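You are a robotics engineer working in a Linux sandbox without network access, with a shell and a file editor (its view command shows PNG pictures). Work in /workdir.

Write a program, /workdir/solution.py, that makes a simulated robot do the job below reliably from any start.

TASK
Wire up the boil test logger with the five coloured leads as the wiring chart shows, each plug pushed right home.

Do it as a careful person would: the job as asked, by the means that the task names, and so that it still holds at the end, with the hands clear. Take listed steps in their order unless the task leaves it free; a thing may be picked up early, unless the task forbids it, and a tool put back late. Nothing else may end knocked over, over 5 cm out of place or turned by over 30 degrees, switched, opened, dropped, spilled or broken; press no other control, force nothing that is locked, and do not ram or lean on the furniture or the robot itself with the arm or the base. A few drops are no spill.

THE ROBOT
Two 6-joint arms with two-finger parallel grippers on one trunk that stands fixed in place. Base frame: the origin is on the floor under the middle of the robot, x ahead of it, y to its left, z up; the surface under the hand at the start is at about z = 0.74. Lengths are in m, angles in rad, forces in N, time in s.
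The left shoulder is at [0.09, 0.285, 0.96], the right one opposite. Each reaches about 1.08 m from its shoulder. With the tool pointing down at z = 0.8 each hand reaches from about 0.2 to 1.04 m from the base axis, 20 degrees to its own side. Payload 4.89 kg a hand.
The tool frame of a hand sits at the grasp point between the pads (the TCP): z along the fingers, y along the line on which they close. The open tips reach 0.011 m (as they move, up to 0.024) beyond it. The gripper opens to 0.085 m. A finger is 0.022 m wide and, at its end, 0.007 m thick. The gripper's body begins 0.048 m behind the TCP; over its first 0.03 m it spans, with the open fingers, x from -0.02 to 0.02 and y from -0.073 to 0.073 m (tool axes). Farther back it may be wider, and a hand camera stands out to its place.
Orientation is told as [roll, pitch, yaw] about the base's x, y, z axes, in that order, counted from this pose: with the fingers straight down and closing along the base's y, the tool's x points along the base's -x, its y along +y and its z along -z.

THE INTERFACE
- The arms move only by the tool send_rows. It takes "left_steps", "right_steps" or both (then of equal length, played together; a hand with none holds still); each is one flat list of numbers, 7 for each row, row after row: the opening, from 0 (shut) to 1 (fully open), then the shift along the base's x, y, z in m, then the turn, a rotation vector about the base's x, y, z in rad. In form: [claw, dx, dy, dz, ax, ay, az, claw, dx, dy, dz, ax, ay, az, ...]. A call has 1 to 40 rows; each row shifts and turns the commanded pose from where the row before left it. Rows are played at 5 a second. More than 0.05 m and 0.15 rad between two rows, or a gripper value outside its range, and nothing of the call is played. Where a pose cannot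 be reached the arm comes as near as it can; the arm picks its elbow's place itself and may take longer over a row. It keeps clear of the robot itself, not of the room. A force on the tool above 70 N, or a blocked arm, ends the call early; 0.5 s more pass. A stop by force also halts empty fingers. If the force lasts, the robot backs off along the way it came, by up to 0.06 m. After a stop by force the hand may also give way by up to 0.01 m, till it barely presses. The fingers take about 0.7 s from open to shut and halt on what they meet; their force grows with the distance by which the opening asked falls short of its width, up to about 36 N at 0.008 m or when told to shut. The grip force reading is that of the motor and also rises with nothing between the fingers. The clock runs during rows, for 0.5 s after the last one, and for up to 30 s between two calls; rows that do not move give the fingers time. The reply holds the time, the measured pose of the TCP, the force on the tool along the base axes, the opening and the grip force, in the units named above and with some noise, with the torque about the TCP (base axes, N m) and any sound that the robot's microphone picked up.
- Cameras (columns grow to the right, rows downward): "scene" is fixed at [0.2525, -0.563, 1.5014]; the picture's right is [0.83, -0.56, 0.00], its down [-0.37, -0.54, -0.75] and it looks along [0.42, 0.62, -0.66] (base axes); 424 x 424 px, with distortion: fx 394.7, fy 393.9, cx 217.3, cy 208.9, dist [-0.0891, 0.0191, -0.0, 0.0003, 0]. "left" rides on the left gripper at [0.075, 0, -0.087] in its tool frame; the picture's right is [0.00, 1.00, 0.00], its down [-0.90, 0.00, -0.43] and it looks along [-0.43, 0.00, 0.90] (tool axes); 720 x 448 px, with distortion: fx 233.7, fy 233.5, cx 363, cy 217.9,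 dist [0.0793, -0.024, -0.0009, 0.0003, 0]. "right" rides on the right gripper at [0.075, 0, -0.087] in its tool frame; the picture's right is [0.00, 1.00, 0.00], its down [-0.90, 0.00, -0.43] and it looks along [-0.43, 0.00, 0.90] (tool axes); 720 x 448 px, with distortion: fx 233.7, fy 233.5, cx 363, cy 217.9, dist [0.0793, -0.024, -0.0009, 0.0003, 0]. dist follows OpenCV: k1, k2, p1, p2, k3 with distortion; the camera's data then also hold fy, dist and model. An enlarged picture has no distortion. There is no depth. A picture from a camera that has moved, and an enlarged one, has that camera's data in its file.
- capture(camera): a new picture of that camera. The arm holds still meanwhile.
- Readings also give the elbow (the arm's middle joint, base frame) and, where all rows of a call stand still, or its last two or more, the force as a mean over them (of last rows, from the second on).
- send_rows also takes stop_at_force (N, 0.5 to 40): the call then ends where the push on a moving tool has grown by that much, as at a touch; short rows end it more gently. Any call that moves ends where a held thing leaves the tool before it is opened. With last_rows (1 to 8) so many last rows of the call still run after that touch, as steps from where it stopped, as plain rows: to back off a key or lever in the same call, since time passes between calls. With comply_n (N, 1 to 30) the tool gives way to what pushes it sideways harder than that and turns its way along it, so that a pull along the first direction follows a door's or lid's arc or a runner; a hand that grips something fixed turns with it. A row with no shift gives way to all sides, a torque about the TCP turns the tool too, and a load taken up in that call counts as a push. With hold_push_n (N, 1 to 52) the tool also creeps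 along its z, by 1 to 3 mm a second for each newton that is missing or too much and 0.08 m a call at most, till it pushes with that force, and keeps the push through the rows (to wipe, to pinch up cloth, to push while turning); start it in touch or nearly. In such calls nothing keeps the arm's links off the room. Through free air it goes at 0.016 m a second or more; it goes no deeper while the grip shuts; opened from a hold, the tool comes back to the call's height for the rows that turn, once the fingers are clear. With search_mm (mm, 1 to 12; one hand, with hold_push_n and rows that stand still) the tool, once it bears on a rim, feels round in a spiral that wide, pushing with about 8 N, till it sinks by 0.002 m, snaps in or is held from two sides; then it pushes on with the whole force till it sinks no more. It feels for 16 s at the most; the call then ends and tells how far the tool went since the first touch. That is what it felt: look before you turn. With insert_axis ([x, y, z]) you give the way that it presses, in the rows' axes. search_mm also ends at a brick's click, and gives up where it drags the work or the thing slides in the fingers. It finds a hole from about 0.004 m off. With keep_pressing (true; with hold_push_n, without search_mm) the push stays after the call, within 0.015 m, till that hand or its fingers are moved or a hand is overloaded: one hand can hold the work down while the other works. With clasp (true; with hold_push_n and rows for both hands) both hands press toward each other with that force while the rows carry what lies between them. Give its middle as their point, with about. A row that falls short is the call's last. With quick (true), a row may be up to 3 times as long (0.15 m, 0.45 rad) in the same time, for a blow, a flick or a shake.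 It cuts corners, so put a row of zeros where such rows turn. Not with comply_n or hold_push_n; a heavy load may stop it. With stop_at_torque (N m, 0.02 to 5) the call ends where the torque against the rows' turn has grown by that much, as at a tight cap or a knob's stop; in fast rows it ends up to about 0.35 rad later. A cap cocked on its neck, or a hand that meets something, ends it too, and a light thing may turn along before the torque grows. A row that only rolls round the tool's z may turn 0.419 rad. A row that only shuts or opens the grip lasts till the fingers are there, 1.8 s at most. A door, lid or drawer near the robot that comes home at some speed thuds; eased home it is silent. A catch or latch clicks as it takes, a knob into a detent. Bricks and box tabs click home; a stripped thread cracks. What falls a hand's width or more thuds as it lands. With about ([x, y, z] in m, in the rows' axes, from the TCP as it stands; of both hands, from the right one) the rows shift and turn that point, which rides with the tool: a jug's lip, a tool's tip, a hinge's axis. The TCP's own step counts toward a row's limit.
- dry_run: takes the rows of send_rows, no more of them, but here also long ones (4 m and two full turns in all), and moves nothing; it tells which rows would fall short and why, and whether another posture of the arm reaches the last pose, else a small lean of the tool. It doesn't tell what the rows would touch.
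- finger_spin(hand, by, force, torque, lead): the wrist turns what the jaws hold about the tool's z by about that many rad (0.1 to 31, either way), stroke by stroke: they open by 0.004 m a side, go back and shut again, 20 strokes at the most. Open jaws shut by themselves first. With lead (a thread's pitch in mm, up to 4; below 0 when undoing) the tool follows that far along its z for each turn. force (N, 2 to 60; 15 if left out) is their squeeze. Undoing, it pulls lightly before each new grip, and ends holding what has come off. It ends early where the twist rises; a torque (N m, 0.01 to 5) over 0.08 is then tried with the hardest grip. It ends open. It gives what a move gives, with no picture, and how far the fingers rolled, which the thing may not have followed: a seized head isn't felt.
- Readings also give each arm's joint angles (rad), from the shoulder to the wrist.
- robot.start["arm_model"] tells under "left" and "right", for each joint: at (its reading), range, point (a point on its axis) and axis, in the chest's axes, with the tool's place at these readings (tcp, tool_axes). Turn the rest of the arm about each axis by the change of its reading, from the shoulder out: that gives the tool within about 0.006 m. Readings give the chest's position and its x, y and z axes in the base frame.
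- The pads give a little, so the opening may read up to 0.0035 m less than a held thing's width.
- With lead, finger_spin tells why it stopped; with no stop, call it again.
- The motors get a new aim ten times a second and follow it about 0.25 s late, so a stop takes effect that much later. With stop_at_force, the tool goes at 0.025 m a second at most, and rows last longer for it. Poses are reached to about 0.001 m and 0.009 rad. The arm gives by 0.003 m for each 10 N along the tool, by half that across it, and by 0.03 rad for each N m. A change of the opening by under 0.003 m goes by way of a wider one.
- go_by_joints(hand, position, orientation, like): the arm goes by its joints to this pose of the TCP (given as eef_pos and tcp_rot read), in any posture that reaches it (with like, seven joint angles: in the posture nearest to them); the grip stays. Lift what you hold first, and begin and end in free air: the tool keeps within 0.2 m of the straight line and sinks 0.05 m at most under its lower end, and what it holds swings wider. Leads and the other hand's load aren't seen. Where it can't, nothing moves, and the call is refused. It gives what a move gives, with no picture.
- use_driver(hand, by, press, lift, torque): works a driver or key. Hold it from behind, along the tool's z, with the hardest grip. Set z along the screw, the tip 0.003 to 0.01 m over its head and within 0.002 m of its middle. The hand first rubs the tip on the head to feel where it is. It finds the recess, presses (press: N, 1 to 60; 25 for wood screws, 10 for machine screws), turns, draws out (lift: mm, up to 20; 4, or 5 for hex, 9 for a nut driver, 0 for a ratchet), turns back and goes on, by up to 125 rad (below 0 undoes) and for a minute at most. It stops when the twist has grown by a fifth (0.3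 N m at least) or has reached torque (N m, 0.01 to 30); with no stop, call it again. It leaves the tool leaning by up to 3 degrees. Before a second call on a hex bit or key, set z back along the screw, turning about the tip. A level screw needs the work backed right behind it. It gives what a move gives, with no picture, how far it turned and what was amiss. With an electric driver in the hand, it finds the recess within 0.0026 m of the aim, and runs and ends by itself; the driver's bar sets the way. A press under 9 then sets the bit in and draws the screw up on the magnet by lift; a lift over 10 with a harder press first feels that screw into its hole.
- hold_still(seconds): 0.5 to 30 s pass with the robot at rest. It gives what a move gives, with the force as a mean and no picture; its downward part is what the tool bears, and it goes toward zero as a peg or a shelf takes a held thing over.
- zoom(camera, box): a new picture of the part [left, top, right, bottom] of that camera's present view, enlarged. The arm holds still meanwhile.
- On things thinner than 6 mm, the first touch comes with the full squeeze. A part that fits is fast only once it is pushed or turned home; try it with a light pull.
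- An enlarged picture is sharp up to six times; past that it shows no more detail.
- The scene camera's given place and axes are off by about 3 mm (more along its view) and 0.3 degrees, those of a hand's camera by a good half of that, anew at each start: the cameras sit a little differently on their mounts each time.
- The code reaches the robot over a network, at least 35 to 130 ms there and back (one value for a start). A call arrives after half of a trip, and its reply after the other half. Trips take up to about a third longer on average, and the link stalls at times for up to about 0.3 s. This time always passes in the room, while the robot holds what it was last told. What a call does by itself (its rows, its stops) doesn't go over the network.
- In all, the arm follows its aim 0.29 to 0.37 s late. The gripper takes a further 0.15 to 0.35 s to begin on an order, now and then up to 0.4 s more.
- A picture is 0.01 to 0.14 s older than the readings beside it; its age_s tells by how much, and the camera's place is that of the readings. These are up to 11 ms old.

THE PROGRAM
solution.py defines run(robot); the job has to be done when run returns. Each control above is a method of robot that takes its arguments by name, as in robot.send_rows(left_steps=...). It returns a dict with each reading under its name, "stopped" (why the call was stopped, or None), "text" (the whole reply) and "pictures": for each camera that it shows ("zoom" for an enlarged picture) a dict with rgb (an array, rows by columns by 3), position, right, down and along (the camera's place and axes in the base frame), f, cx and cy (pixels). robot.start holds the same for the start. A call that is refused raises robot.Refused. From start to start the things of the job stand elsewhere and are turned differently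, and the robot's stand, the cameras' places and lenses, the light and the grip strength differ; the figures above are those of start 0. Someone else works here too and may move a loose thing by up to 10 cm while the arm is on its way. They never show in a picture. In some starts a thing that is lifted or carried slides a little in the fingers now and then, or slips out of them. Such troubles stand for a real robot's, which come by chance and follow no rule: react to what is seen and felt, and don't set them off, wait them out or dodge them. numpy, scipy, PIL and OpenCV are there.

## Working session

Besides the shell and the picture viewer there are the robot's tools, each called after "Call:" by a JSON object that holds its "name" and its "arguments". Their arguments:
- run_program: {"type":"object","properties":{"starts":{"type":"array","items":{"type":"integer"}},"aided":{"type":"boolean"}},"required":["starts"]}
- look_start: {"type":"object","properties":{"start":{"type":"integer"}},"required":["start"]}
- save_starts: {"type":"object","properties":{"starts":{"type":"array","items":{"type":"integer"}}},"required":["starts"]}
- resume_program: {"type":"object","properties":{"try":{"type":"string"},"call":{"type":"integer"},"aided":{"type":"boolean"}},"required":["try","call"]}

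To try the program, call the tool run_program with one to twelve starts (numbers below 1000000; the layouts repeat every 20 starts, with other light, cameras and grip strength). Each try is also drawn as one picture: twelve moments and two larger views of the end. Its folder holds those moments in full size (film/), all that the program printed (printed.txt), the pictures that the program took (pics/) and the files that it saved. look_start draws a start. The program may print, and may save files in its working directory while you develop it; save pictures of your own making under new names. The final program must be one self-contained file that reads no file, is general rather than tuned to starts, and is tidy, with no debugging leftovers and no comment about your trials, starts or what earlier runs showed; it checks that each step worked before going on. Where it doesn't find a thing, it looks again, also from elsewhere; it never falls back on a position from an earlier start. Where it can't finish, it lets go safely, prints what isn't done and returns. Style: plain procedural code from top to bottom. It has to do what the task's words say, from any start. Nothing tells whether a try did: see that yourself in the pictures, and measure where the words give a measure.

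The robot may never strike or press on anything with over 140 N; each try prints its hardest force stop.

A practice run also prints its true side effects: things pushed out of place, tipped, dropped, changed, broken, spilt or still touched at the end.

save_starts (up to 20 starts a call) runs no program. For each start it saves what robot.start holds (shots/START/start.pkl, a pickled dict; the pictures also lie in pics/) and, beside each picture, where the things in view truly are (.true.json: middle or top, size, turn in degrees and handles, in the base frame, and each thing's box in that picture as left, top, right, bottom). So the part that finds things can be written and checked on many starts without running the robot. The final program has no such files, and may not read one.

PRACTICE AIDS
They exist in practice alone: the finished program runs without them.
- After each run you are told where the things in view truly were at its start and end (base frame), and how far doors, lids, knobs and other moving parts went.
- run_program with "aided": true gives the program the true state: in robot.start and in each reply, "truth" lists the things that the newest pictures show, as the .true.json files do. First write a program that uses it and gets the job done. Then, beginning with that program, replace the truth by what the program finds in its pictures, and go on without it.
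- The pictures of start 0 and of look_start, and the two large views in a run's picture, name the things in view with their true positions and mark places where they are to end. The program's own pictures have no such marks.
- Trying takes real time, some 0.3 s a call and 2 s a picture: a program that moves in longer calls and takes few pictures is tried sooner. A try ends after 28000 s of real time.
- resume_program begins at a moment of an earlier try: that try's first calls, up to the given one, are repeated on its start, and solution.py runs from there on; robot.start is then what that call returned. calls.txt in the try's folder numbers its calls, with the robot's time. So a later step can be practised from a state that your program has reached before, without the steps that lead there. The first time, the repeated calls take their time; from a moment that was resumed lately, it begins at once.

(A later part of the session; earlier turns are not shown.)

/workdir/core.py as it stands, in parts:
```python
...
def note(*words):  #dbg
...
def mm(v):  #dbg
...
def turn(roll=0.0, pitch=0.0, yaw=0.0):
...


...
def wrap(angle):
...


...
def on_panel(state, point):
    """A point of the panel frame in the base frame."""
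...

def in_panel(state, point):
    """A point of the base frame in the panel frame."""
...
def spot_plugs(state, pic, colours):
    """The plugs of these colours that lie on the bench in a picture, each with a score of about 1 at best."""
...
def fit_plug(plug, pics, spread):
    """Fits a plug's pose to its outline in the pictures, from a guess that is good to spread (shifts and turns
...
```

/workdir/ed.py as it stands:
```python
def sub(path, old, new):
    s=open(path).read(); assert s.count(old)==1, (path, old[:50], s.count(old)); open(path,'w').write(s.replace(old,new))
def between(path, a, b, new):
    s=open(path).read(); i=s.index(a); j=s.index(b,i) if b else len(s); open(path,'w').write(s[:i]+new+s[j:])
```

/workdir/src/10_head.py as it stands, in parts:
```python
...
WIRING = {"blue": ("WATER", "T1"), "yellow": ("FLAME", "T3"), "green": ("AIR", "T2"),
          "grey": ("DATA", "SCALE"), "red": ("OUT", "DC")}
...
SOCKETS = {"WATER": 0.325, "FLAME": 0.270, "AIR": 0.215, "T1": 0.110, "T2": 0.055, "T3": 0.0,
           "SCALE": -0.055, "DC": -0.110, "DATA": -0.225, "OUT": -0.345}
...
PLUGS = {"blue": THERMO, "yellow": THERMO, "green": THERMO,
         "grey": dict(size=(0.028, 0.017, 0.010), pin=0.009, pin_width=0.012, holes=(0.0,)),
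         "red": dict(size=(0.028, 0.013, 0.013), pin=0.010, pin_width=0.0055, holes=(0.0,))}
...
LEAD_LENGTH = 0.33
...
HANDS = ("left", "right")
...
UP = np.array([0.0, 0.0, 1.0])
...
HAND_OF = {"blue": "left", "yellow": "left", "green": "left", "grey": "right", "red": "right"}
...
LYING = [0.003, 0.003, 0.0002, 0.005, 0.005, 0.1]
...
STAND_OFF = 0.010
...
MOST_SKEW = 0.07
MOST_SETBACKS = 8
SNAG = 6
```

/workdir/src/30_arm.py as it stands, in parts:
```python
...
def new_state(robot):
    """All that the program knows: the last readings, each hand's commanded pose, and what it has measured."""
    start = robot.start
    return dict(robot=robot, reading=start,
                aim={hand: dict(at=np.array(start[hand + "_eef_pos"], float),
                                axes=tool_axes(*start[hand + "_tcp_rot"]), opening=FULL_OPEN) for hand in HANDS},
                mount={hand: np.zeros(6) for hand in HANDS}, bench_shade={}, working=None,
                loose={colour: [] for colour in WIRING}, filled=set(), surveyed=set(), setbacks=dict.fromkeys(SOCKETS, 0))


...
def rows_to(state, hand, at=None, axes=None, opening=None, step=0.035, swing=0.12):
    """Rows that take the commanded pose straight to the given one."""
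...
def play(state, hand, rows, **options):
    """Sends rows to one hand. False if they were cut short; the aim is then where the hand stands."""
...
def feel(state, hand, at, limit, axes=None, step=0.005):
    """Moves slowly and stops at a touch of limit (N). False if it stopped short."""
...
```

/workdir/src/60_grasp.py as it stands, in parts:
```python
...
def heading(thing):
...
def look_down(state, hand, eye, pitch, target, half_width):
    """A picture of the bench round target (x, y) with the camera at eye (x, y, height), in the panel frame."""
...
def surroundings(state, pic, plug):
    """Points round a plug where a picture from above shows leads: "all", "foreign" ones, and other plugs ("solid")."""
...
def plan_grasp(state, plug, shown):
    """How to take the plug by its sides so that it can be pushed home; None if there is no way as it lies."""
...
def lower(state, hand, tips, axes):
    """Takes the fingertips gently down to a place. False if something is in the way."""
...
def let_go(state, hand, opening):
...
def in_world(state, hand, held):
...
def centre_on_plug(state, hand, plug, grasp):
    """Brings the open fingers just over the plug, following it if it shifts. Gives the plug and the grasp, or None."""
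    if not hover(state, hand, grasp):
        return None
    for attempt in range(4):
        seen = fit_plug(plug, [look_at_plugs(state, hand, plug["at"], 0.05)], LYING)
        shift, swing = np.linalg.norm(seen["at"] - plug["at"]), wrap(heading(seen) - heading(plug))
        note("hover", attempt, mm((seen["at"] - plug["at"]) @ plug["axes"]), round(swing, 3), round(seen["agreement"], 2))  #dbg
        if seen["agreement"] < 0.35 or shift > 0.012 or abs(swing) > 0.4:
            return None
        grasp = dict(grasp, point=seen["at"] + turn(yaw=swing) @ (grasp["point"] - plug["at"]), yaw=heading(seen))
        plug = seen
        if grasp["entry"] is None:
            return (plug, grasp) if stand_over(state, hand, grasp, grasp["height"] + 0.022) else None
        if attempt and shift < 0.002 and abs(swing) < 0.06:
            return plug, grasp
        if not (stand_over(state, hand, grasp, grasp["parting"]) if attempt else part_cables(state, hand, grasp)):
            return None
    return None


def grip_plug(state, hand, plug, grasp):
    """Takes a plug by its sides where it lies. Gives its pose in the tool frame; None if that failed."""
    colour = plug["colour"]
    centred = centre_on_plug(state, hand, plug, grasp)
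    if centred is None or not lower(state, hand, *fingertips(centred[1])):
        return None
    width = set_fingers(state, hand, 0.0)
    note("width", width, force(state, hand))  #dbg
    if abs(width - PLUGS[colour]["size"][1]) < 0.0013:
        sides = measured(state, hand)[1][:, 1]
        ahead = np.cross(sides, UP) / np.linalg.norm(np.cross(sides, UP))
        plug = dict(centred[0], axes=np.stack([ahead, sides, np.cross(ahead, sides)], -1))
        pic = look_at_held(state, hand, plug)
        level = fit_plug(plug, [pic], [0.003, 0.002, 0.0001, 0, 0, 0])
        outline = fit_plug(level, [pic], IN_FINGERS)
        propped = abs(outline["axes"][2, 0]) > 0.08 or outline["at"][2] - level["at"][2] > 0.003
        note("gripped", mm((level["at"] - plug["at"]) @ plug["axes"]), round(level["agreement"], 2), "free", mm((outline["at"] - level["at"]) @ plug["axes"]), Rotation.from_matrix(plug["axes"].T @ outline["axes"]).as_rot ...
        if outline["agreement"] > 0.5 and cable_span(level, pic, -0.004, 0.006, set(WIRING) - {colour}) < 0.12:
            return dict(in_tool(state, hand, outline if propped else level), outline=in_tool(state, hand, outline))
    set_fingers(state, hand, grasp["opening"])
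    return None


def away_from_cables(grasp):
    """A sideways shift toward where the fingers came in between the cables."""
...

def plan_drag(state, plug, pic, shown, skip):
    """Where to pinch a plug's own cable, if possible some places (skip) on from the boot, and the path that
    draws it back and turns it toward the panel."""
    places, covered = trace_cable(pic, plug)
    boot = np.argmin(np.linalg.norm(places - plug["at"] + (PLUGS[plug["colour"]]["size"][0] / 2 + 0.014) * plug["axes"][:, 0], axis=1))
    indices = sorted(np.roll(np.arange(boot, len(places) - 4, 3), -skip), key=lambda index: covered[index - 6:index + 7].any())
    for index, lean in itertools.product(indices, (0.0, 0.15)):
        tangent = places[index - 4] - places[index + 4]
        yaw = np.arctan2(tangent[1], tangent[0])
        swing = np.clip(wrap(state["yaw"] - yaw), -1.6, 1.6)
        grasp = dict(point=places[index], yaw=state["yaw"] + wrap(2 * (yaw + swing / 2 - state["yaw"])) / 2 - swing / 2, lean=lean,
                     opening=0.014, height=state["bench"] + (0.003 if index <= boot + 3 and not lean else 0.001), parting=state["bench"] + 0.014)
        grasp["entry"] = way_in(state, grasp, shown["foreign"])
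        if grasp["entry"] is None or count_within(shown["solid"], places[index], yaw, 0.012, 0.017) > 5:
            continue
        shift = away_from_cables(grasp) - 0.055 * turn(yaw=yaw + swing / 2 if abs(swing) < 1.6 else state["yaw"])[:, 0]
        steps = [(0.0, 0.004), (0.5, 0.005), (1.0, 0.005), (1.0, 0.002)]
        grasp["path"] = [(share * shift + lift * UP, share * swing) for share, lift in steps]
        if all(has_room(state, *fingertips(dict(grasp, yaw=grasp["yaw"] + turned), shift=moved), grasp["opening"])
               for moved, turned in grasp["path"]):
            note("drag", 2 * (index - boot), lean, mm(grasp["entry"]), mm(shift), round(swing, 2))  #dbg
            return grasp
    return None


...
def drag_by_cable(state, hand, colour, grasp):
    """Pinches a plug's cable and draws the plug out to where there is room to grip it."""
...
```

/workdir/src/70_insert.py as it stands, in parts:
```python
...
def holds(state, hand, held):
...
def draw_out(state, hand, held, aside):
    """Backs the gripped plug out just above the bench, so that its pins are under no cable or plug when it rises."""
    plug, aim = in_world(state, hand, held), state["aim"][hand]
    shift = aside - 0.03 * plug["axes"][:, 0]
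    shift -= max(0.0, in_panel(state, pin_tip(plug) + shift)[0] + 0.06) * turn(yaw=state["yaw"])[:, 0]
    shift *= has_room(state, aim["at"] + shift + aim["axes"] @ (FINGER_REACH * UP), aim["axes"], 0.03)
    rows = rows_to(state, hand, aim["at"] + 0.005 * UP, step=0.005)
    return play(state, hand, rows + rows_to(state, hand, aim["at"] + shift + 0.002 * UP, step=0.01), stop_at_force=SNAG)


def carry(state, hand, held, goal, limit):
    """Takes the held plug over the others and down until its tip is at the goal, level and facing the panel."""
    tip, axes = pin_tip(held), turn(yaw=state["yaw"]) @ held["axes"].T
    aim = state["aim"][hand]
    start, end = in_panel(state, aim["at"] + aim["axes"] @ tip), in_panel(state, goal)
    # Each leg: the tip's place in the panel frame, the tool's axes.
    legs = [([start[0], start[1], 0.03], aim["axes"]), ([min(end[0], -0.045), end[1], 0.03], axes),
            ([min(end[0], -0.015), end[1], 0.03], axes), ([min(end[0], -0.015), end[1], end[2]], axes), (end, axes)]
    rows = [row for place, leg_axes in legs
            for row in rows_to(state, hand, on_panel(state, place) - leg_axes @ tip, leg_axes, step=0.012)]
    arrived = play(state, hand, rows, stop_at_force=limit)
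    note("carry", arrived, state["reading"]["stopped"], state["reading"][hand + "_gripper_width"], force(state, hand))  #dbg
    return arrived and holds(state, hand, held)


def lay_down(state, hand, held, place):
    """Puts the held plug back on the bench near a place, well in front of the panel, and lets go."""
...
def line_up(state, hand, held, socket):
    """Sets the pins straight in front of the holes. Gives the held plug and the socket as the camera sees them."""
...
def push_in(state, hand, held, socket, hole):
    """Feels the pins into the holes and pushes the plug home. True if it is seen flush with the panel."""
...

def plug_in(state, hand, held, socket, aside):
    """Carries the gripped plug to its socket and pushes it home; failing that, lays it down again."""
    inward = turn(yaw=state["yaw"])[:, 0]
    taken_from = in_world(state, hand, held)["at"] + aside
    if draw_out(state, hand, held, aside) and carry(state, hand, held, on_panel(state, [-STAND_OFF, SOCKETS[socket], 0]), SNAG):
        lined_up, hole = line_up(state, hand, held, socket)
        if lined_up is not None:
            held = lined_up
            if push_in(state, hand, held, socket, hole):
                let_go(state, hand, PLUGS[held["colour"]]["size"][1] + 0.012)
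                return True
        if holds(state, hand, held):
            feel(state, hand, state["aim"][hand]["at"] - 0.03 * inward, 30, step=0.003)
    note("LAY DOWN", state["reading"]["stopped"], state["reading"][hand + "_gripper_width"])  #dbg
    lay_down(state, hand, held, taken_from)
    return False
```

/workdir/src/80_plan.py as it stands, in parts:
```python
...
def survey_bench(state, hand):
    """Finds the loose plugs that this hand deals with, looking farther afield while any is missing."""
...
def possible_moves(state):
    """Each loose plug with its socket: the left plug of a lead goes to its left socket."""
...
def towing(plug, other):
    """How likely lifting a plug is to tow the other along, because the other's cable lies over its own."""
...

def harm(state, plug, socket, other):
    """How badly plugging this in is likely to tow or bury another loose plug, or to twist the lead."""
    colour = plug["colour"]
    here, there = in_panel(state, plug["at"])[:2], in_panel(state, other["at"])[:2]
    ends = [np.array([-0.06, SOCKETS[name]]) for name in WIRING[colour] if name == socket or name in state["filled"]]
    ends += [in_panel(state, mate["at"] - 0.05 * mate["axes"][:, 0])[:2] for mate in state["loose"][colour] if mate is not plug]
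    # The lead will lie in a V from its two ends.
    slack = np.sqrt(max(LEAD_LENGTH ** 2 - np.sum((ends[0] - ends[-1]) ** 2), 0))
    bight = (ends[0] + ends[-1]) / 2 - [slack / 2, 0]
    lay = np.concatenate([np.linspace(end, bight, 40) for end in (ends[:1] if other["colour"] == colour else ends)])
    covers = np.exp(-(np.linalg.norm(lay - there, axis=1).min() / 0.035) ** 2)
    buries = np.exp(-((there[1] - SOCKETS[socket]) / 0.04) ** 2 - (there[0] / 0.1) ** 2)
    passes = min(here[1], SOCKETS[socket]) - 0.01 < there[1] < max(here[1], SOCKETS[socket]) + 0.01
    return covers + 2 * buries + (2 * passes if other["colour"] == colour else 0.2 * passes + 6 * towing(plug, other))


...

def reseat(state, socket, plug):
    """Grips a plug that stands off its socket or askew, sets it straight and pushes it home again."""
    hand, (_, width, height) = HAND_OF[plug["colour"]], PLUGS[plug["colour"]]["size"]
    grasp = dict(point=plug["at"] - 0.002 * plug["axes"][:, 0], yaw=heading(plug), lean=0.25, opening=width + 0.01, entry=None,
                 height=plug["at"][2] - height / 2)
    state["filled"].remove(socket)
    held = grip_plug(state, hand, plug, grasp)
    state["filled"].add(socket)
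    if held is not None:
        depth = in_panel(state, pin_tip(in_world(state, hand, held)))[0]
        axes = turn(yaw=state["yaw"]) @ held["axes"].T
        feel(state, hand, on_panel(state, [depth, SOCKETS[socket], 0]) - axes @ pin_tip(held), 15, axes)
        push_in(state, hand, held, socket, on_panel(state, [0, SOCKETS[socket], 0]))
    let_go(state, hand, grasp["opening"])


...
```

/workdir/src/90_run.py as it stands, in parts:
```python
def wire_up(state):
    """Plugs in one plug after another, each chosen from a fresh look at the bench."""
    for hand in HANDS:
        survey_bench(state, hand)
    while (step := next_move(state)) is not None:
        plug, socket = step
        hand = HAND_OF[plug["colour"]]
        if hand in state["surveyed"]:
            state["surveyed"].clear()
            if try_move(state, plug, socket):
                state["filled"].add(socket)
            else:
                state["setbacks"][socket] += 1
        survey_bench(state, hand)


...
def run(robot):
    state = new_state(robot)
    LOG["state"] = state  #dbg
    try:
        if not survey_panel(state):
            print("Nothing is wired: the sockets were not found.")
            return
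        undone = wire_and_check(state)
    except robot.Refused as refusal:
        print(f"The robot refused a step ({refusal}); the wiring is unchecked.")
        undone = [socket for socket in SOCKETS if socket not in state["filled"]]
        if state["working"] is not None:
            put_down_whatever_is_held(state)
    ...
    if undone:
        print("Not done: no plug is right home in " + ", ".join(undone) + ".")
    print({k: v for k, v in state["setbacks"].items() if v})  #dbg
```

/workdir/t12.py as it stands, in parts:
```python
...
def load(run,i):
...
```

View /workdir/v/a.png

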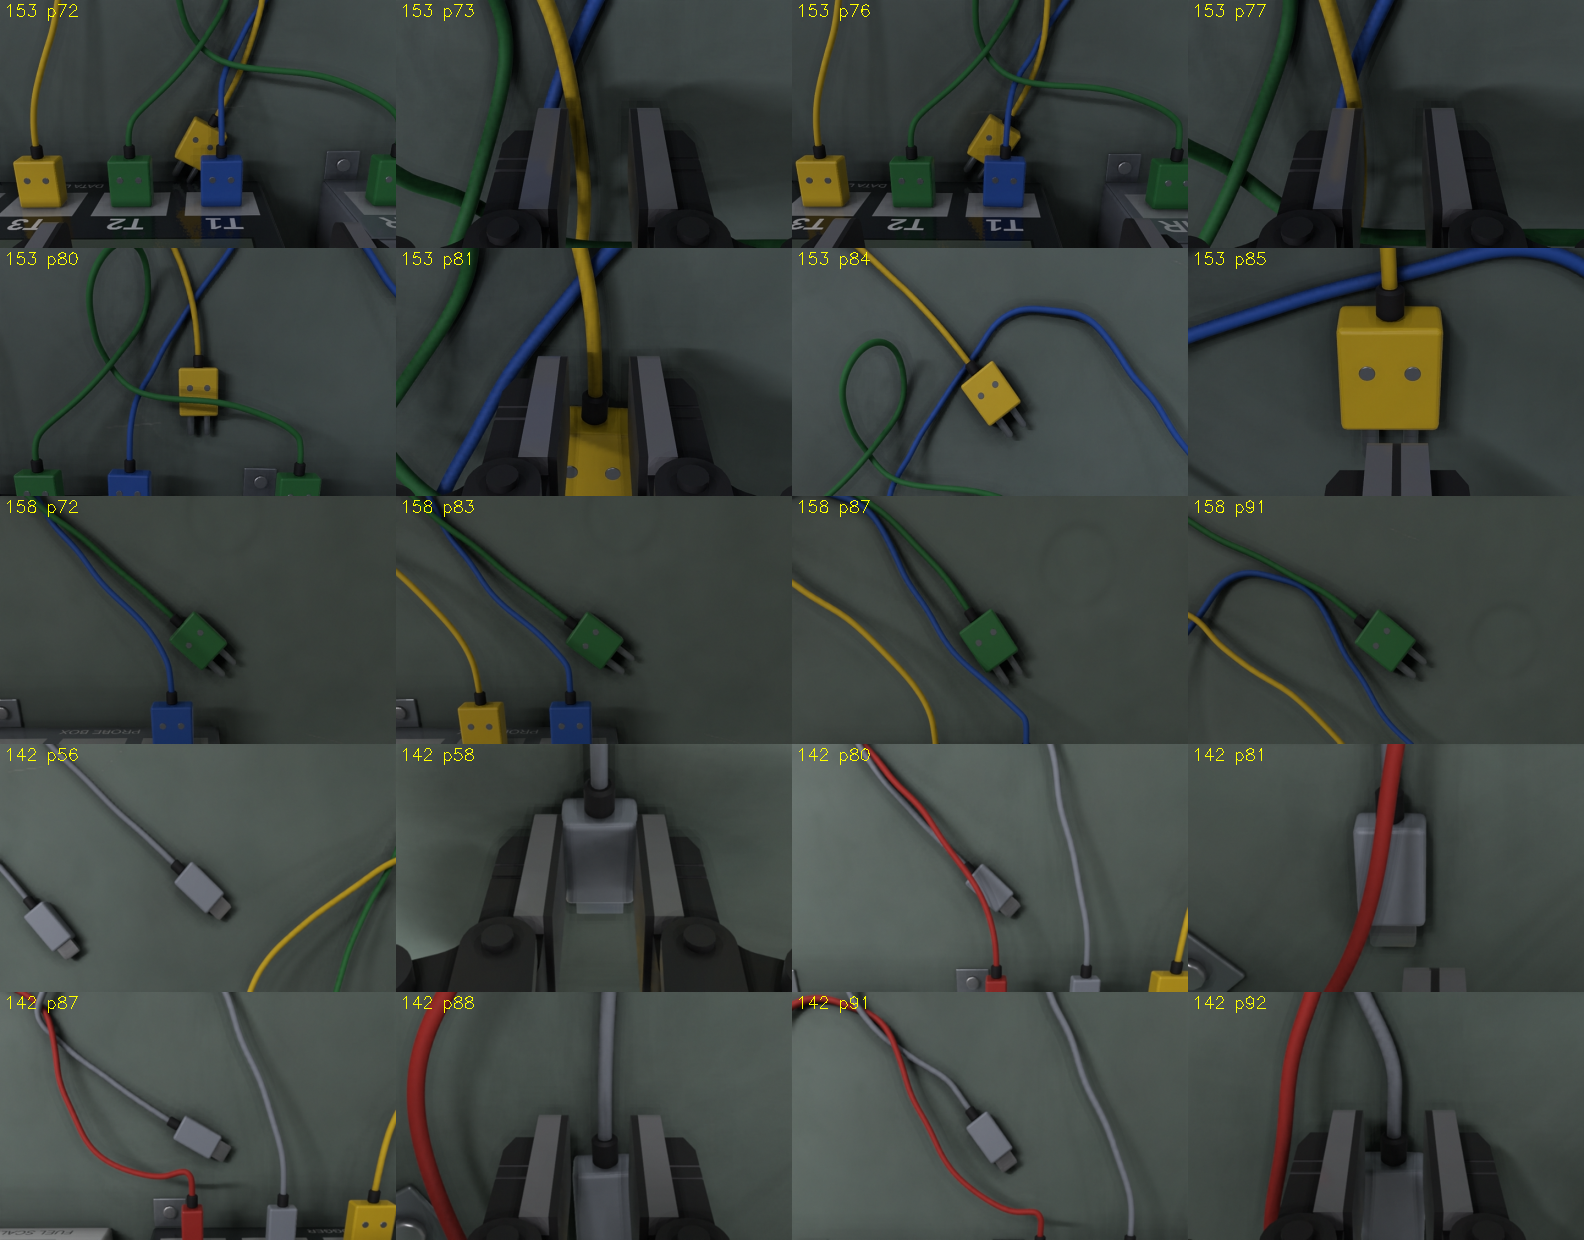

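```bash
cd /workdir && python3 - <<'EOF'
from ed import *
G='src/60_grasp.py'
sub(G,'''        shift, swing = np.linalg.norm(seen["at"] - plug["at"]), wrap(heading(seen) - heading(plug))
''','''        shift, swing = np.abs((seen["at"] - plug["at"]) @ plug["axes"]), wrap(heading(seen) - heading(plug))
''')
sub(G,'''or shift > 0.012 or''','''or shift.max() > 0.012 or''')
sub(G,'''        if attempt and shift < 0.002 and abs(swing) < 0.06:
''','''        if attempt and max(shift[0], shift[1] + 0.011 * abs(swing)) < 0.0045:
''')
sub(G,'''        propped = abs(outline["axes"][2, 0]) > 0.08 or outline["at"][2] - level["at"][2] > 0.003
''','''        propped = outline["agreement"] > 0.85 and (abs(outline["axes"][2, 0]) > 0.08 or outline["at"][2] - level["at"][2] > 0.003)
''')
sub(G,'''def plan_drag(state, plug, pic, shown, skip):
    """Where to pinch a plug's own cable, if possible some places (skip) on from the boot, and the path that
    draws it back and turns it toward the panel."""
''','''def plan_drag(state, plug, pic, shown, from_afar):
    """Where to pinch a plug's own cable, at its boot or (from_afar) behind the leads that lie over it, and the
    path that draws it back and turns it toward the panel."""
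''')
sub(G,'''    indices = sorted(np.roll(np.arange(boot, len(places) - 4, 3), -skip), key=lambda index: covered[index - 6:index + 7].any())
''','''    first = np.flatnonzero(covered[:boot + 30]).max(initial=boot) + 9 if from_afar else boot
    indices = sorted(range(boot, len(places) - 4, 3), key=lambda index: (index < first, covered[index - 6:index + 7].any()))
''')
I='src/70_insert.py'
sub(I,'''    return play(state, hand, rows + rows_to(state, hand, aim["at"] + shift + 0.002 * UP, step=0.01), stop_at_force=SNAG)
''','''    play(state, hand, rows + rows_to(state, hand, aim["at"] + shift + 0.002 * UP, step=0.01), stop_at_force=4)
''')
between(I,'def plug_in(',None,'''def plug_in(state, hand, held, socket, aside):
    """Carries the gripped plug to its socket and pushes it "home"; if it "snagged" or "missed", lays it down again."""
    inward = turn(yaw=state["yaw"])[:, 0]
    taken_from = in_world(state, hand, held)["at"] + aside
    draw_out(state, hand, held, aside)
    arrived = carry(state, hand, held, on_panel(state, [-STAND_OFF, SOCKETS[socket], 0]), SNAG)
    outcome = "missed" if arrived or not holds(state, hand, held) else "snagged"
    if arrived and holds(state, hand, held):
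        lined_up, hole = line_up(state, hand, held, socket)
        if lined_up is not None:
            held = lined_up
            if push_in(state, hand, held, socket, hole):
                let_go(state, hand, PLUGS[held["colour"]]["size"][1] + 0.012)
                return "home"
        if holds(state, hand, held):
            feel(state, hand, state["aim"][hand]["at"] - 0.03 * inward, 30, step=0.003)
    note("LAY DOWN", outcome, state["reading"][hand + "_gripper_width"])  #dbg
    lay_down(state, hand, held, taken_from)
    return outcome
''')
sub(I,'''    return arrived and holds(state, hand, held)
''','''    return arrived
''')
P='src/80_plan.py'
between(P,'def harm(','def reseat(','''def span(colour):
    first, second = WIRING[colour]
    return abs(SOCKETS[first] - SOCKETS[second])


def below_socket(state, plug, socket):
    x, y, _ = in_panel(state, plug["at"])
    return x > -0.06 and abs(y - SOCKETS[socket]) < 0.04


def harm(state, plug, socket, other, other_socket):
    """How badly plugging this in now is likely to tow, cover or entangle another loose plug."""
    colour = plug["colour"]
    here, there = in_panel(state, plug["at"])[:2], in_panel(state, other["at"])[:2]
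    ends = [np.array([-0.06, SOCKETS[socket]])] + [np.array([-0.06, SOCKETS[name]]) for name in WIRING[colour] if name in state["filled"]]
    ends += [in_panel(state, mate["at"] - 0.05 * mate["axes"][:, 0])[:2] for mate in state["loose"][colour] if mate is not plug]
    # The lead will lie in a V from its two ends.
    slack = np.sqrt(max(LEAD_LENGTH ** 2 - np.sum((ends[0] - ends[-1]) ** 2), 0))
    bight = (ends[0] + ends[-1]) / 2 - [slack / 2, 0]
    lay = np.concatenate([np.linspace(end, bight, 40) for end in (ends[:1] if other["colour"] == colour else ends)])
    cost = 0.6 * np.exp(-(np.linalg.norm(lay - there, axis=1).min() / 0.035) ** 2) + 0.6 * below_socket(state, other, socket)
    # A plug that is passed over now and has to pass back over this lead later winds the two round each other.
    # With the lead's other end that only matters where the lower lead has the more slack.
    if (there[1] - here[1]) * (SOCKETS[socket] - there[1]) > 0:
        back_over = [(end[1] - there[1]) * (SOCKETS[other_socket] - end[1]) > 0 for end in (ends[0], ends[-1])]
        cost += 0.2 + 4 * back_over[0] + 3 * (back_over[1] and span(other["colour"]) < span(colour))
    return cost + 3.5 * towing(plug, other) * (other["colour"] != colour)


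def next_move(state):
    """The plug to deal with next, its socket, and whether it only has to make way; None if there is none."""
    moves = possible_moves(state)
    hopeful = [(plug, socket) for plug, socket in moves if len(state["attempts"][socket]) < MOST_ATTEMPTS]

    def cost(move):
        plug, socket = move
        setbacks = sum(outcome != "dragged" for outcome in state["attempts"][socket])
        return (sum(harm(state, plug, socket, *other) for other in moves if other[0] is not plug)
                + 2 * abs(in_panel(state, plug["at"])[1] - SOCKETS[socket]) + 0.5 * setbacks
                + 0.15 * (HAND_OF[plug["colour"]] != state["working"]))

    if not hopeful:
        return None
    note("costs", [(s, round(float(cost((p, s))), 2)) for p, s in hopeful])  #dbg
    plug, socket = min(hopeful, key=cost)
    for other, other_socket in hopeful:
        if other is not plug and below_socket(state, other, socket) and len(state["attempts"][other_socket]) < 3:
            return other, other_socket, True
    return plug, socket, False


def try_move(state, plug, socket, make_way):
    """One attempt to get a plug into its socket, or to free it for the next attempt. Gives how that ended."""
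    hand, attempts = HAND_OF[plug["colour"]], state["attempts"][socket]
    x, y, _ = in_panel(state, plug["at"])
    pic = look_down(state, hand, (min(x, -0.1), y, 0.25), 0.1, (x - 0.015, y), 0.14)
    near = [other for other in spot_plugs(state, pic, [plug["colour"]]) if np.linalg.norm(other["at"] - plug["at"]) < 0.025]
    if not near:
        note("not there")  #dbg
        return "gone"
    plug = fit_plug(near[0], [pic], LYING)
    note("MOVE", socket, mm(in_panel(state, plug["at"])), round(np.degrees(heading(plug))), round(plug["agreement"], 2), "make way" if make_way else "")  #dbg
    shown = surroundings(state, pic, plug)
    grasp = None if make_way else plan_grasp(state, plug, shown)
    snagged = attempts[-1:] == ["snagged"]
    if grasp is None or snagged or attempts[-2:] == ["missed"] * 2:
        pinch = plan_drag(state, plug, pic, shown, snagged or attempts.count("dragged") % 3 == 2)
        if pinch is not None:
            drag_by_cable(state, hand, plug["colour"], pinch)
            return "dragged"
    if grasp is None:
        note("blocked")  #dbg
        return "blocked"
    held = grip_plug(state, hand, plug, grasp)
    return "missed" if held is None else plug_in(state, hand, held, socket, away_from_cables(grasp))


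''')
sub('src/10_head.py','MOST_SETBACKS = 8','MOST_ATTEMPTS = 12')
sub('src/30_arm.py','setbacks=dict.fromkeys(SOCKETS, 0)','attempts={socket: [] for socket in SOCKETS}')
R='src/90_run.py'
sub(R,'''        plug, socket = step
''','''        plug, socket, make_way = step
''')
sub(R,'''            if try_move(state, plug, socket):
                state["filled"].add(socket)
            else:
                state["setbacks"][socket] += 1
''','''            outcome = try_move(state, plug, socket, make_way)
            state["attempts"][socket].append(outcome)
            if outcome == "home":
                state["filled"].add(socket)
''')
sub(R,'''{k: v for k, v in state["setbacks"].items() if v}''','''{k: "".join(o[0] for o in v) for k, v in state["attempts"].items() if v != ["home"]}''')
EOF
./build.sh && cat > t15.py <<'EOF'
# offline: planned order from the first survey of each run, things assumed to stay put
from t12 import *
core.note=lambda *w: None
for run in sys.argv[1:]:
    pics=[load(run,i) for i in range(4)]; st=pics[0][0]; st.update(filled=set(),working='right',attempts={s:[] for s in SOCKETS},loose={c:[] for c in WIRING},surveyed=set())
    q=[p for _,p in pics]
    core.look_down=lambda *a: q.pop(0) if q else pics[3][1]
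    for h in HANDS: survey_bench(st,h)
    out=[]
    while (m:=next_move(st)):
        p,s,w=m; st['working']=HAND_OF[p['colour']]
        if w: p['at']=p['at']-[.055,0,0]; st['attempts'][s].append('dragged'); out.append('('+s.lower()+')')
        else: st['loose'][p['colour']]=[o for o in st['loose'][p['colour']] if o is not p]; st['filled'].add(s); out.append(s)
    print(int(run[-3:])%20,' '.join(out))
EOF
python3 t15.py $(cd runs; ls -d 014_* 011_start{120,121,123,124,125,131,137})
```

```text
0 OUT T1 T2 AIR WATER FLAME T3 SCALE DATA DC
1 OUT DATA DC SCALE T2 AIR WATER T1 FLAME T3
3 OUT T1 T3 SCALE DC DATA T2 AIR WATER FLAME
4 SCALE OUT T3 DATA DC T1 T2 WATER FLAME AIR
5 OUT T1 T3 SCALE DATA DC T2 AIR WATER FLAME
11 SCALE OUT T3 T1 DATA DC T2 WATER FLAME AIR
17 OUT DC SCALE DATA T3 FLAME T1 T2 AIR WATER
2 OUT T1 DATA DC T2 AIR WATER FLAME T3 SCALE
6 OUT T1 T2 WATER AIR FLAME T3 SCALE DC DATA
7 OUT SCALE T1 T3 DC DATA (flame) T2 AIR WATER FLAME
8 OUT T3 T1 SCALE DATA DC T2 WATER FLAME AIR
9 OUT T3 T1 SCALE DC DATA (flame) T2 (air) WATER FLAME AIR
10 OUT T1 SCALE DC DATA T3 T2 WATER AIR FLAME
12 OUT T1 T2 AIR WATER FLAME T3 SCALE DC DATA
13 SCALE OUT DATA T3 T1 DC T2 AIR WATER FLAME
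14 OUT T1 DATA T2 WATER AIR FLAME T3 SCALE DC
15 OUT SCALE T1 T3 DC DATA T2 WATER FLAME AIR
16 OUT DATA T1 T3 SCALE DC T2 WATER AIR FLAME
18 DATA OUT T1 T3 SCALE DC T2 (air) WATER AIR FLAME
```

```bash
cd /workdir && ls && wc -l src/*.py && cat build.sh && cat src/10_head.py src/15_debug.py src/20_geom.py src/30_arm.py
```

```text
__pycache__
build.sh
cam.py
core.py
data
ed.py
lg.py
lib0.py
mont.py
pics
pv.py
runs
shots
solution.py
src
src_r011
start0
surv.py
t1.py
t10.py
t11.py
t12.py
t13.py
t14.py
t15.py
t2.py
t3.py
t4.py
t5.py
t6.py
t7.py
t8.py
t9.py
v
   57 src/10_head.py
   13 src/15_debug.py
   74 src/20_geom.py
  116 src/30_arm.py
  162 src/40_panel.py
   90 src/50_plugs.py
   25 src/52_cables.py
   74 src/55_fit.py
  296 src/60_grasp.py
  148 src/70_insert.py
  160 src/80_plan.py
   59 src/90_run.py
   77 src/91_aided.py
   16 src/92_collect.py
 1367 total
#!/bin/bash
cd /workdir; cat src/[0-8]*.py > core.py; cat core.py src/${1:-90_run.py} > solution.py; python3 -m py_compile solution.py
"""Wires the boil test logger: five coloured leads, ten plugs, as the wiring chart shows."""
import itertools

import cv2
import numpy as np
from scipy import ndimage
from scipy.optimize import least_squares, minimize
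from scipy.spatial.transform import Rotation

# ---------------------------------------------------------------- the things (lengths in m)

WIRING = {"blue": ("WATER", "T1"), "yellow": ("FLAME", "T3"), "green": ("AIR", "T2"),
          "grey": ("DATA", "SCALE"), "red": ("OUT", "DC")}

# The panel frame: origin at the logger's middle socket, x into the boxes, y to the left, z up.
SOCKETS = {"WATER": 0.325, "FLAME": 0.270, "AIR": 0.215, "T1": 0.110, "T2": 0.055, "T3": 0.0,
           "SCALE": -0.055, "DC": -0.110, "DATA": -0.225, "OUT": -0.345}
SOCKET_HEIGHT = 0.040
PLATE = (0.044, 0.034)
# Each box: y from, y to, top, colour of its face.
BOXES = [(0.185, 0.355, 0.045, (100, 105, 115)), (-0.140, 0.140, 0.080, (30, 32, 38)),
         (-0.280, -0.170, 0.050, (175, 175, 178)), (-0.380, -0.310, 0.045, (175, 75, 15))]

# The plug frame: origin in the middle of the body, x toward the pins, z up.
THERMO = dict(size=(0.030, 0.025, 0.013), pin=0.014, pin_width=0.016, holes=(0.0055, -0.0055))
PLUGS = {"blue": THERMO, "yellow": THERMO, "green": THERMO,
         "grey": dict(size=(0.028, 0.017, 0.010), pin=0.009, pin_width=0.012, holes=(0.0,)),
         "red": dict(size=(0.028, 0.013, 0.013), pin=0.010, pin_width=0.0055, holes=(0.0,))}
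# The leads' colours against the bench: logarithms of red over green and of blue over green.
TINTS = {"blue": (-0.45, 0.72), "yellow": (0.29, -1.41), "green": (-0.68, -0.53), "grey": (0.07, 0.13), "red": (1.21, -0.02)}
COLOUR_OF = {socket: colour for colour, pair in WIRING.items() for socket in pair}
BOOT_LENGTH, BOOT_RADIUS, ROUNDING = 0.008, 0.0033, 0.0012
LEAD_LENGTH = 0.33

# ---------------------------------------------------------------- the robot

HANDS = ("left", "right")
SIDE = {"left": 1, "right": -1}
BENCH_GUESS = 0.74
FULL_OPEN = 0.085
FINGER_REACH = 0.024
CAMERA_PLACE = np.array([0.075, 0.0, -0.087])
TOOL_DOWN = np.diag([-1.0, 1.0, -1.0])
UP = np.array([0.0, 0.0, 1.0])


# ---------------------------------------------------------------- the method

HAND_OF = {"blue": "left", "yellow": "left", "green": "left", "grey": "right", "red": "right"}
# How far a plug may be from a guess at its pose: shifts along and turns about its own axes.
LYING = [0.003, 0.003, 0.0002, 0.005, 0.005, 0.1]
IN_FINGERS = [0.003, 0.001, 0.003, 0, 0.1, 0]
STAND_OFF = 0.010
HOME_GAP = 0.0012
MOST_SKEW = 0.07
MOST_ATTEMPTS = 12
SNAG = 6


import json, pickle  #dbg
LOG = dict(lines=[], pics=[], state=None)  #dbg
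def note(*words):  #dbg
    state = LOG["state"]  #dbg
    LOG["lines"].append(f"{state['reading']['time_s']:5.0f} p{len(LOG['pics']) - 1} " + " ".join(str(w) for w in words))  #dbg
    open("log.txt", "w").write("\n".join(LOG["lines"]) + "\n")  #dbg
def mm(v):  #dbg
    return np.round(np.asarray(v) * 1e3, 1).tolist()  #dbg
def keep_picture(state, hand, pic):  #dbg
    LOG["pics"].append(dict({k: v for k, v in pic.items() if k != "rgb"}, hand=hand, bench=state["bench_shade"].get(hand), tool=measured(state, hand), origin=state["origin"], yaw=state["yaw"], filled=set(state["filled"])))  #dbg
    pickle.dump(LOG["pics"], open("pics.pkl", "wb"))  #dbg

# ---------------------------------------------------------------- geometry and cameras

def turn(roll=0.0, pitch=0.0, yaw=0.0):
    return Rotation.from_euler("xyz", [roll, pitch, yaw]).as_matrix()


def tool_axes(roll=0.0, pitch=0.0, yaw=0.0):
    return turn(roll, pitch, yaw) @ TOOL_DOWN


def wrap(angle):
    return (angle + np.pi) % (2 * np.pi) - np.pi


def camera_axes(pic):
    return np.array([pic["right"], pic["down"], pic["along"]], float)


def remounted(pic, error):
    """The picture with its camera shifted and turned by the error of its mount."""
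    axes = camera_axes(pic)
    right, down, along = Rotation.from_rotvec(error[3:]).as_matrix().T @ axes
    return dict(pic, position=pic["position"] + error[:3] @ axes, right=right, down=down, along=along)


def slopes(pic, points):
    local = (np.asarray(points, float) - pic["position"]) @ camera_axes(pic).T
    depth = np.maximum(local[..., 2], 1e-3)
    return local[..., 0] / depth, local[..., 1] / depth


def project(pic, points):
    x, y = slopes(pic, points)
    if "dist" in pic:
        k1, k2, p1, p2, k3 = pic["dist"]
        r2 = np.minimum(x * x + y * y, 3.5)
        gain = 1 + r2 * (k1 + r2 * (k2 + r2 * k3))
        x, y = (x * gain + 2 * p1 * x * y + p2 * (r2 + 2 * x * x),
                y * gain + 2 * p2 * x * y + p1 * (r2 + 2 * y * y))
    return np.stack([pic["f"] * x + pic["cx"], pic.get("fy", pic["f"]) * y + pic["cy"]], -1)


def in_picture(pic, pixels, margin=1):
    height, width = pic["rgb"].shape[:2]
    u, v = pixels[..., 0], pixels[..., 1]
    return (u >= margin) & (v >= margin) & (u < width - 1 - margin) & (v < height - 1 - margin)


def behind_open_fingers(pic, points):
    x, y = slopes(pic, points)
    x = np.abs(x)
    return ((y > 0.08) & (x > 0.29) & (x < 0.66)) | ((y > 0.31) & (x > 0.27)) | (y > 0.56)


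def sample(image, pixels):
    """The image's values at an array of pixel places."""
    flat = np.asarray(pixels, np.float32).reshape(-1, 2)
    count = len(flat)
    flat = np.pad(flat, ((0, -count % 256), (0, 0))).reshape(-1, 256, 2)
    values = cv2.remap(image, flat, None, cv2.INTER_LINEAR, borderMode=cv2.BORDER_REPLICATE)
    return values.reshape((-1,) + image.shape[2:])[:count].reshape(pixels.shape[:-1] + image.shape[2:])


def grid(first, second):
    return np.meshgrid(first, second, indexing="ij")



def rays(pic, pixels):
    """The unit directions of pixels of an enlarged picture."""
    flat = np.stack([(pixels[..., 0] - pic["cx"]) / pic["f"], (pixels[..., 1] - pic["cy"]) / pic["f"],
                     np.ones(pixels.shape[:-1])], -1)
    return flat @ camera_axes(pic) / np.linalg.norm(flat, axis=-1, keepdims=True)

# ---------------------------------------------------------------- moving and looking

def new_state(robot):
    """All that the program knows: the last readings, each hand's commanded pose, and what it has measured."""
    start = robot.start
    return dict(robot=robot, reading=start,
                aim={hand: dict(at=np.array(start[hand + "_eef_pos"], float),
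                                axes=tool_axes(*start[hand + "_tcp_rot"]), opening=FULL_OPEN) for hand in HANDS},
                mount={hand: np.zeros(6) for hand in HANDS}, bench_shade={}, working=None,
                loose={colour: [] for colour in WIRING}, filled=set(), surveyed=set(), attempts={socket: [] for socket in SOCKETS})


def measured(state, hand):
    reading = state["reading"]
    return np.array(reading[hand + "_eef_pos"], float), tool_axes(*reading[hand + "_tcp_rot"])


def force(state, hand):
    return np.array(state["reading"][hand + "_force"], float)


def rows_to(state, hand, at=None, axes=None, opening=None, step=0.035, swing=0.12):
    """Rows that take the commanded pose straight to the given one."""
    aim = state["aim"][hand]
    at = aim["at"] if at is None else np.asarray(at, float)
    axes = aim["axes"] if axes is None else axes
    opening = aim["opening"] if opening is None else opening
    shift, rotation = at - aim["at"], Rotation.from_matrix(axes @ aim["axes"].T).as_rotvec()
    count = int(np.ceil(max(np.linalg.norm(shift) / step, np.linalg.norm(rotation) / swing, 1e-3)))
    aim.update(at=at, axes=axes, opening=opening)
    return [[opening / FULL_OPEN, *(shift / count), *(rotation / count)]] * count


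def still_rows(state, hand, count):
    return [[state["aim"][hand]["opening"] / FULL_OPEN, 0, 0, 0, 0, 0, 0]] * count


def play(state, hand, rows, **options):
    """Sends rows to one hand. False if they were cut short; the aim is then where the hand stands."""
    aim = state["aim"][hand]
    for first in range(0, len(rows), 40):
        steps = [float(value) for row in rows[first:first + 40] for value in row]
        state["reading"] = state["robot"].send_rows(**{hand + "_steps": steps}, **options)
        head = state["reading"]["text"].split("time_s")[0].strip()  #dbg
        if head and "as much as was asked" not in head and head not in LOG.setdefault("heads", set()):  #dbg
            LOG["heads"].add(head); note("TEXT", head.replace("\n", " ")[:300])  #dbg
        if state["reading"]["stopped"]:
            aim["at"], axes = measured(state, hand)
            if np.any(np.array(rows)[:, 4:]) or "hold_push_n" in options:
                aim["axes"] = axes
            return False
    return True


def move(state, hand, at=None, axes=None, opening=None, step=0.035, settle=2):
    """Goes straight to a pose, and once more if the hand isn't measured there. False if it didn't get there."""
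    aim = state["aim"][hand]
    at, axes = aim["at"] if at is None else np.asarray(at, float), aim["axes"] if axes is None else axes
    for _ in range(2):
        if not play(state, hand, rows_to(state, hand, at, axes, opening, step) + still_rows(state, hand, settle)):
            return False
        now_at, now_axes = measured(state, hand)
        if np.linalg.norm(now_at - at) < 0.006 and Rotation.from_matrix(now_axes @ axes.T).magnitude() < 0.02:
            return True
        note("off", mm(now_at - at), Rotation.from_matrix(now_axes @ axes.T).as_rotvec().round(3), at.round(3))  #dbg
        aim.update(at=now_at, axes=now_axes)
    return False


def feel(state, hand, at, limit, axes=None, step=0.005):
    """Moves slowly and stops at a touch of limit (N). False if it stopped short."""
    return play(state, hand, rows_to(state, hand, at, axes, step=step), stop_at_force=limit)


def trim(state, hand, point, goal, within=0.0004, tries=3):
    """Nudges the hand until a point of the tool frame is measured at the goal. Gives the distance left."""
    for attempt in range(tries + 1):
        at, axes = measured(state, hand)
        error = goal - (at + axes @ point)
        if np.linalg.norm(error) < within or attempt == tries or np.linalg.norm(error) > 0.01:
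            return np.linalg.norm(error)
        play(state, hand, rows_to(state, hand, state["aim"][hand]["at"] + (0.7 if attempt else 0.9) * error) + still_rows(state, hand, 1))


def set_fingers(state, hand, opening):
    state["aim"][hand]["opening"] = opening
    play(state, hand, still_rows(state, hand, 5))
    return state["reading"][hand + "_gripper_width"]


def look(state, hand):
    pic = state["robot"].capture(camera=hand)["pictures"][hand]
    return remounted(pic, state["mount"][hand])


def hand_camera(state, hand):
    """The hand's camera as it stands now, without taking a picture."""
    first = state["robot"].start["pictures"][hand]
    first_at = np.array(state["robot"].start[hand + "_eef_pos"], float)
    at, axes = measured(state, hand)
    change = axes @ tool_axes(*state["robot"].start[hand + "_tcp_rot"]).T
    return dict(first, position=at + change @ (first["position"] - first_at),
                **{name: change @ first[name] for name in ("right", "down", "along")})


def look_closely(state, hand, point, half_width):
    """An enlarged picture round a point, reaching half_width (m) to either side."""
    camera = remounted(hand_camera(state, hand), state["mount"][hand])
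    height, width = camera["rgb"].shape[:2]
    half = np.clip(camera["f"] * half_width / np.linalg.norm(point - camera["position"]), width / 12, width / 3)
    half = np.array([half, half * height / width])
    middle = np.clip(project(camera, point), half, np.array([width, height]) - half)
    box = [int(value) for value in np.r_[middle - half, middle + half]]
    return remounted(state["robot"].zoom(camera=hand, box=box)["pictures"]["zoom"], state["mount"][hand])
```

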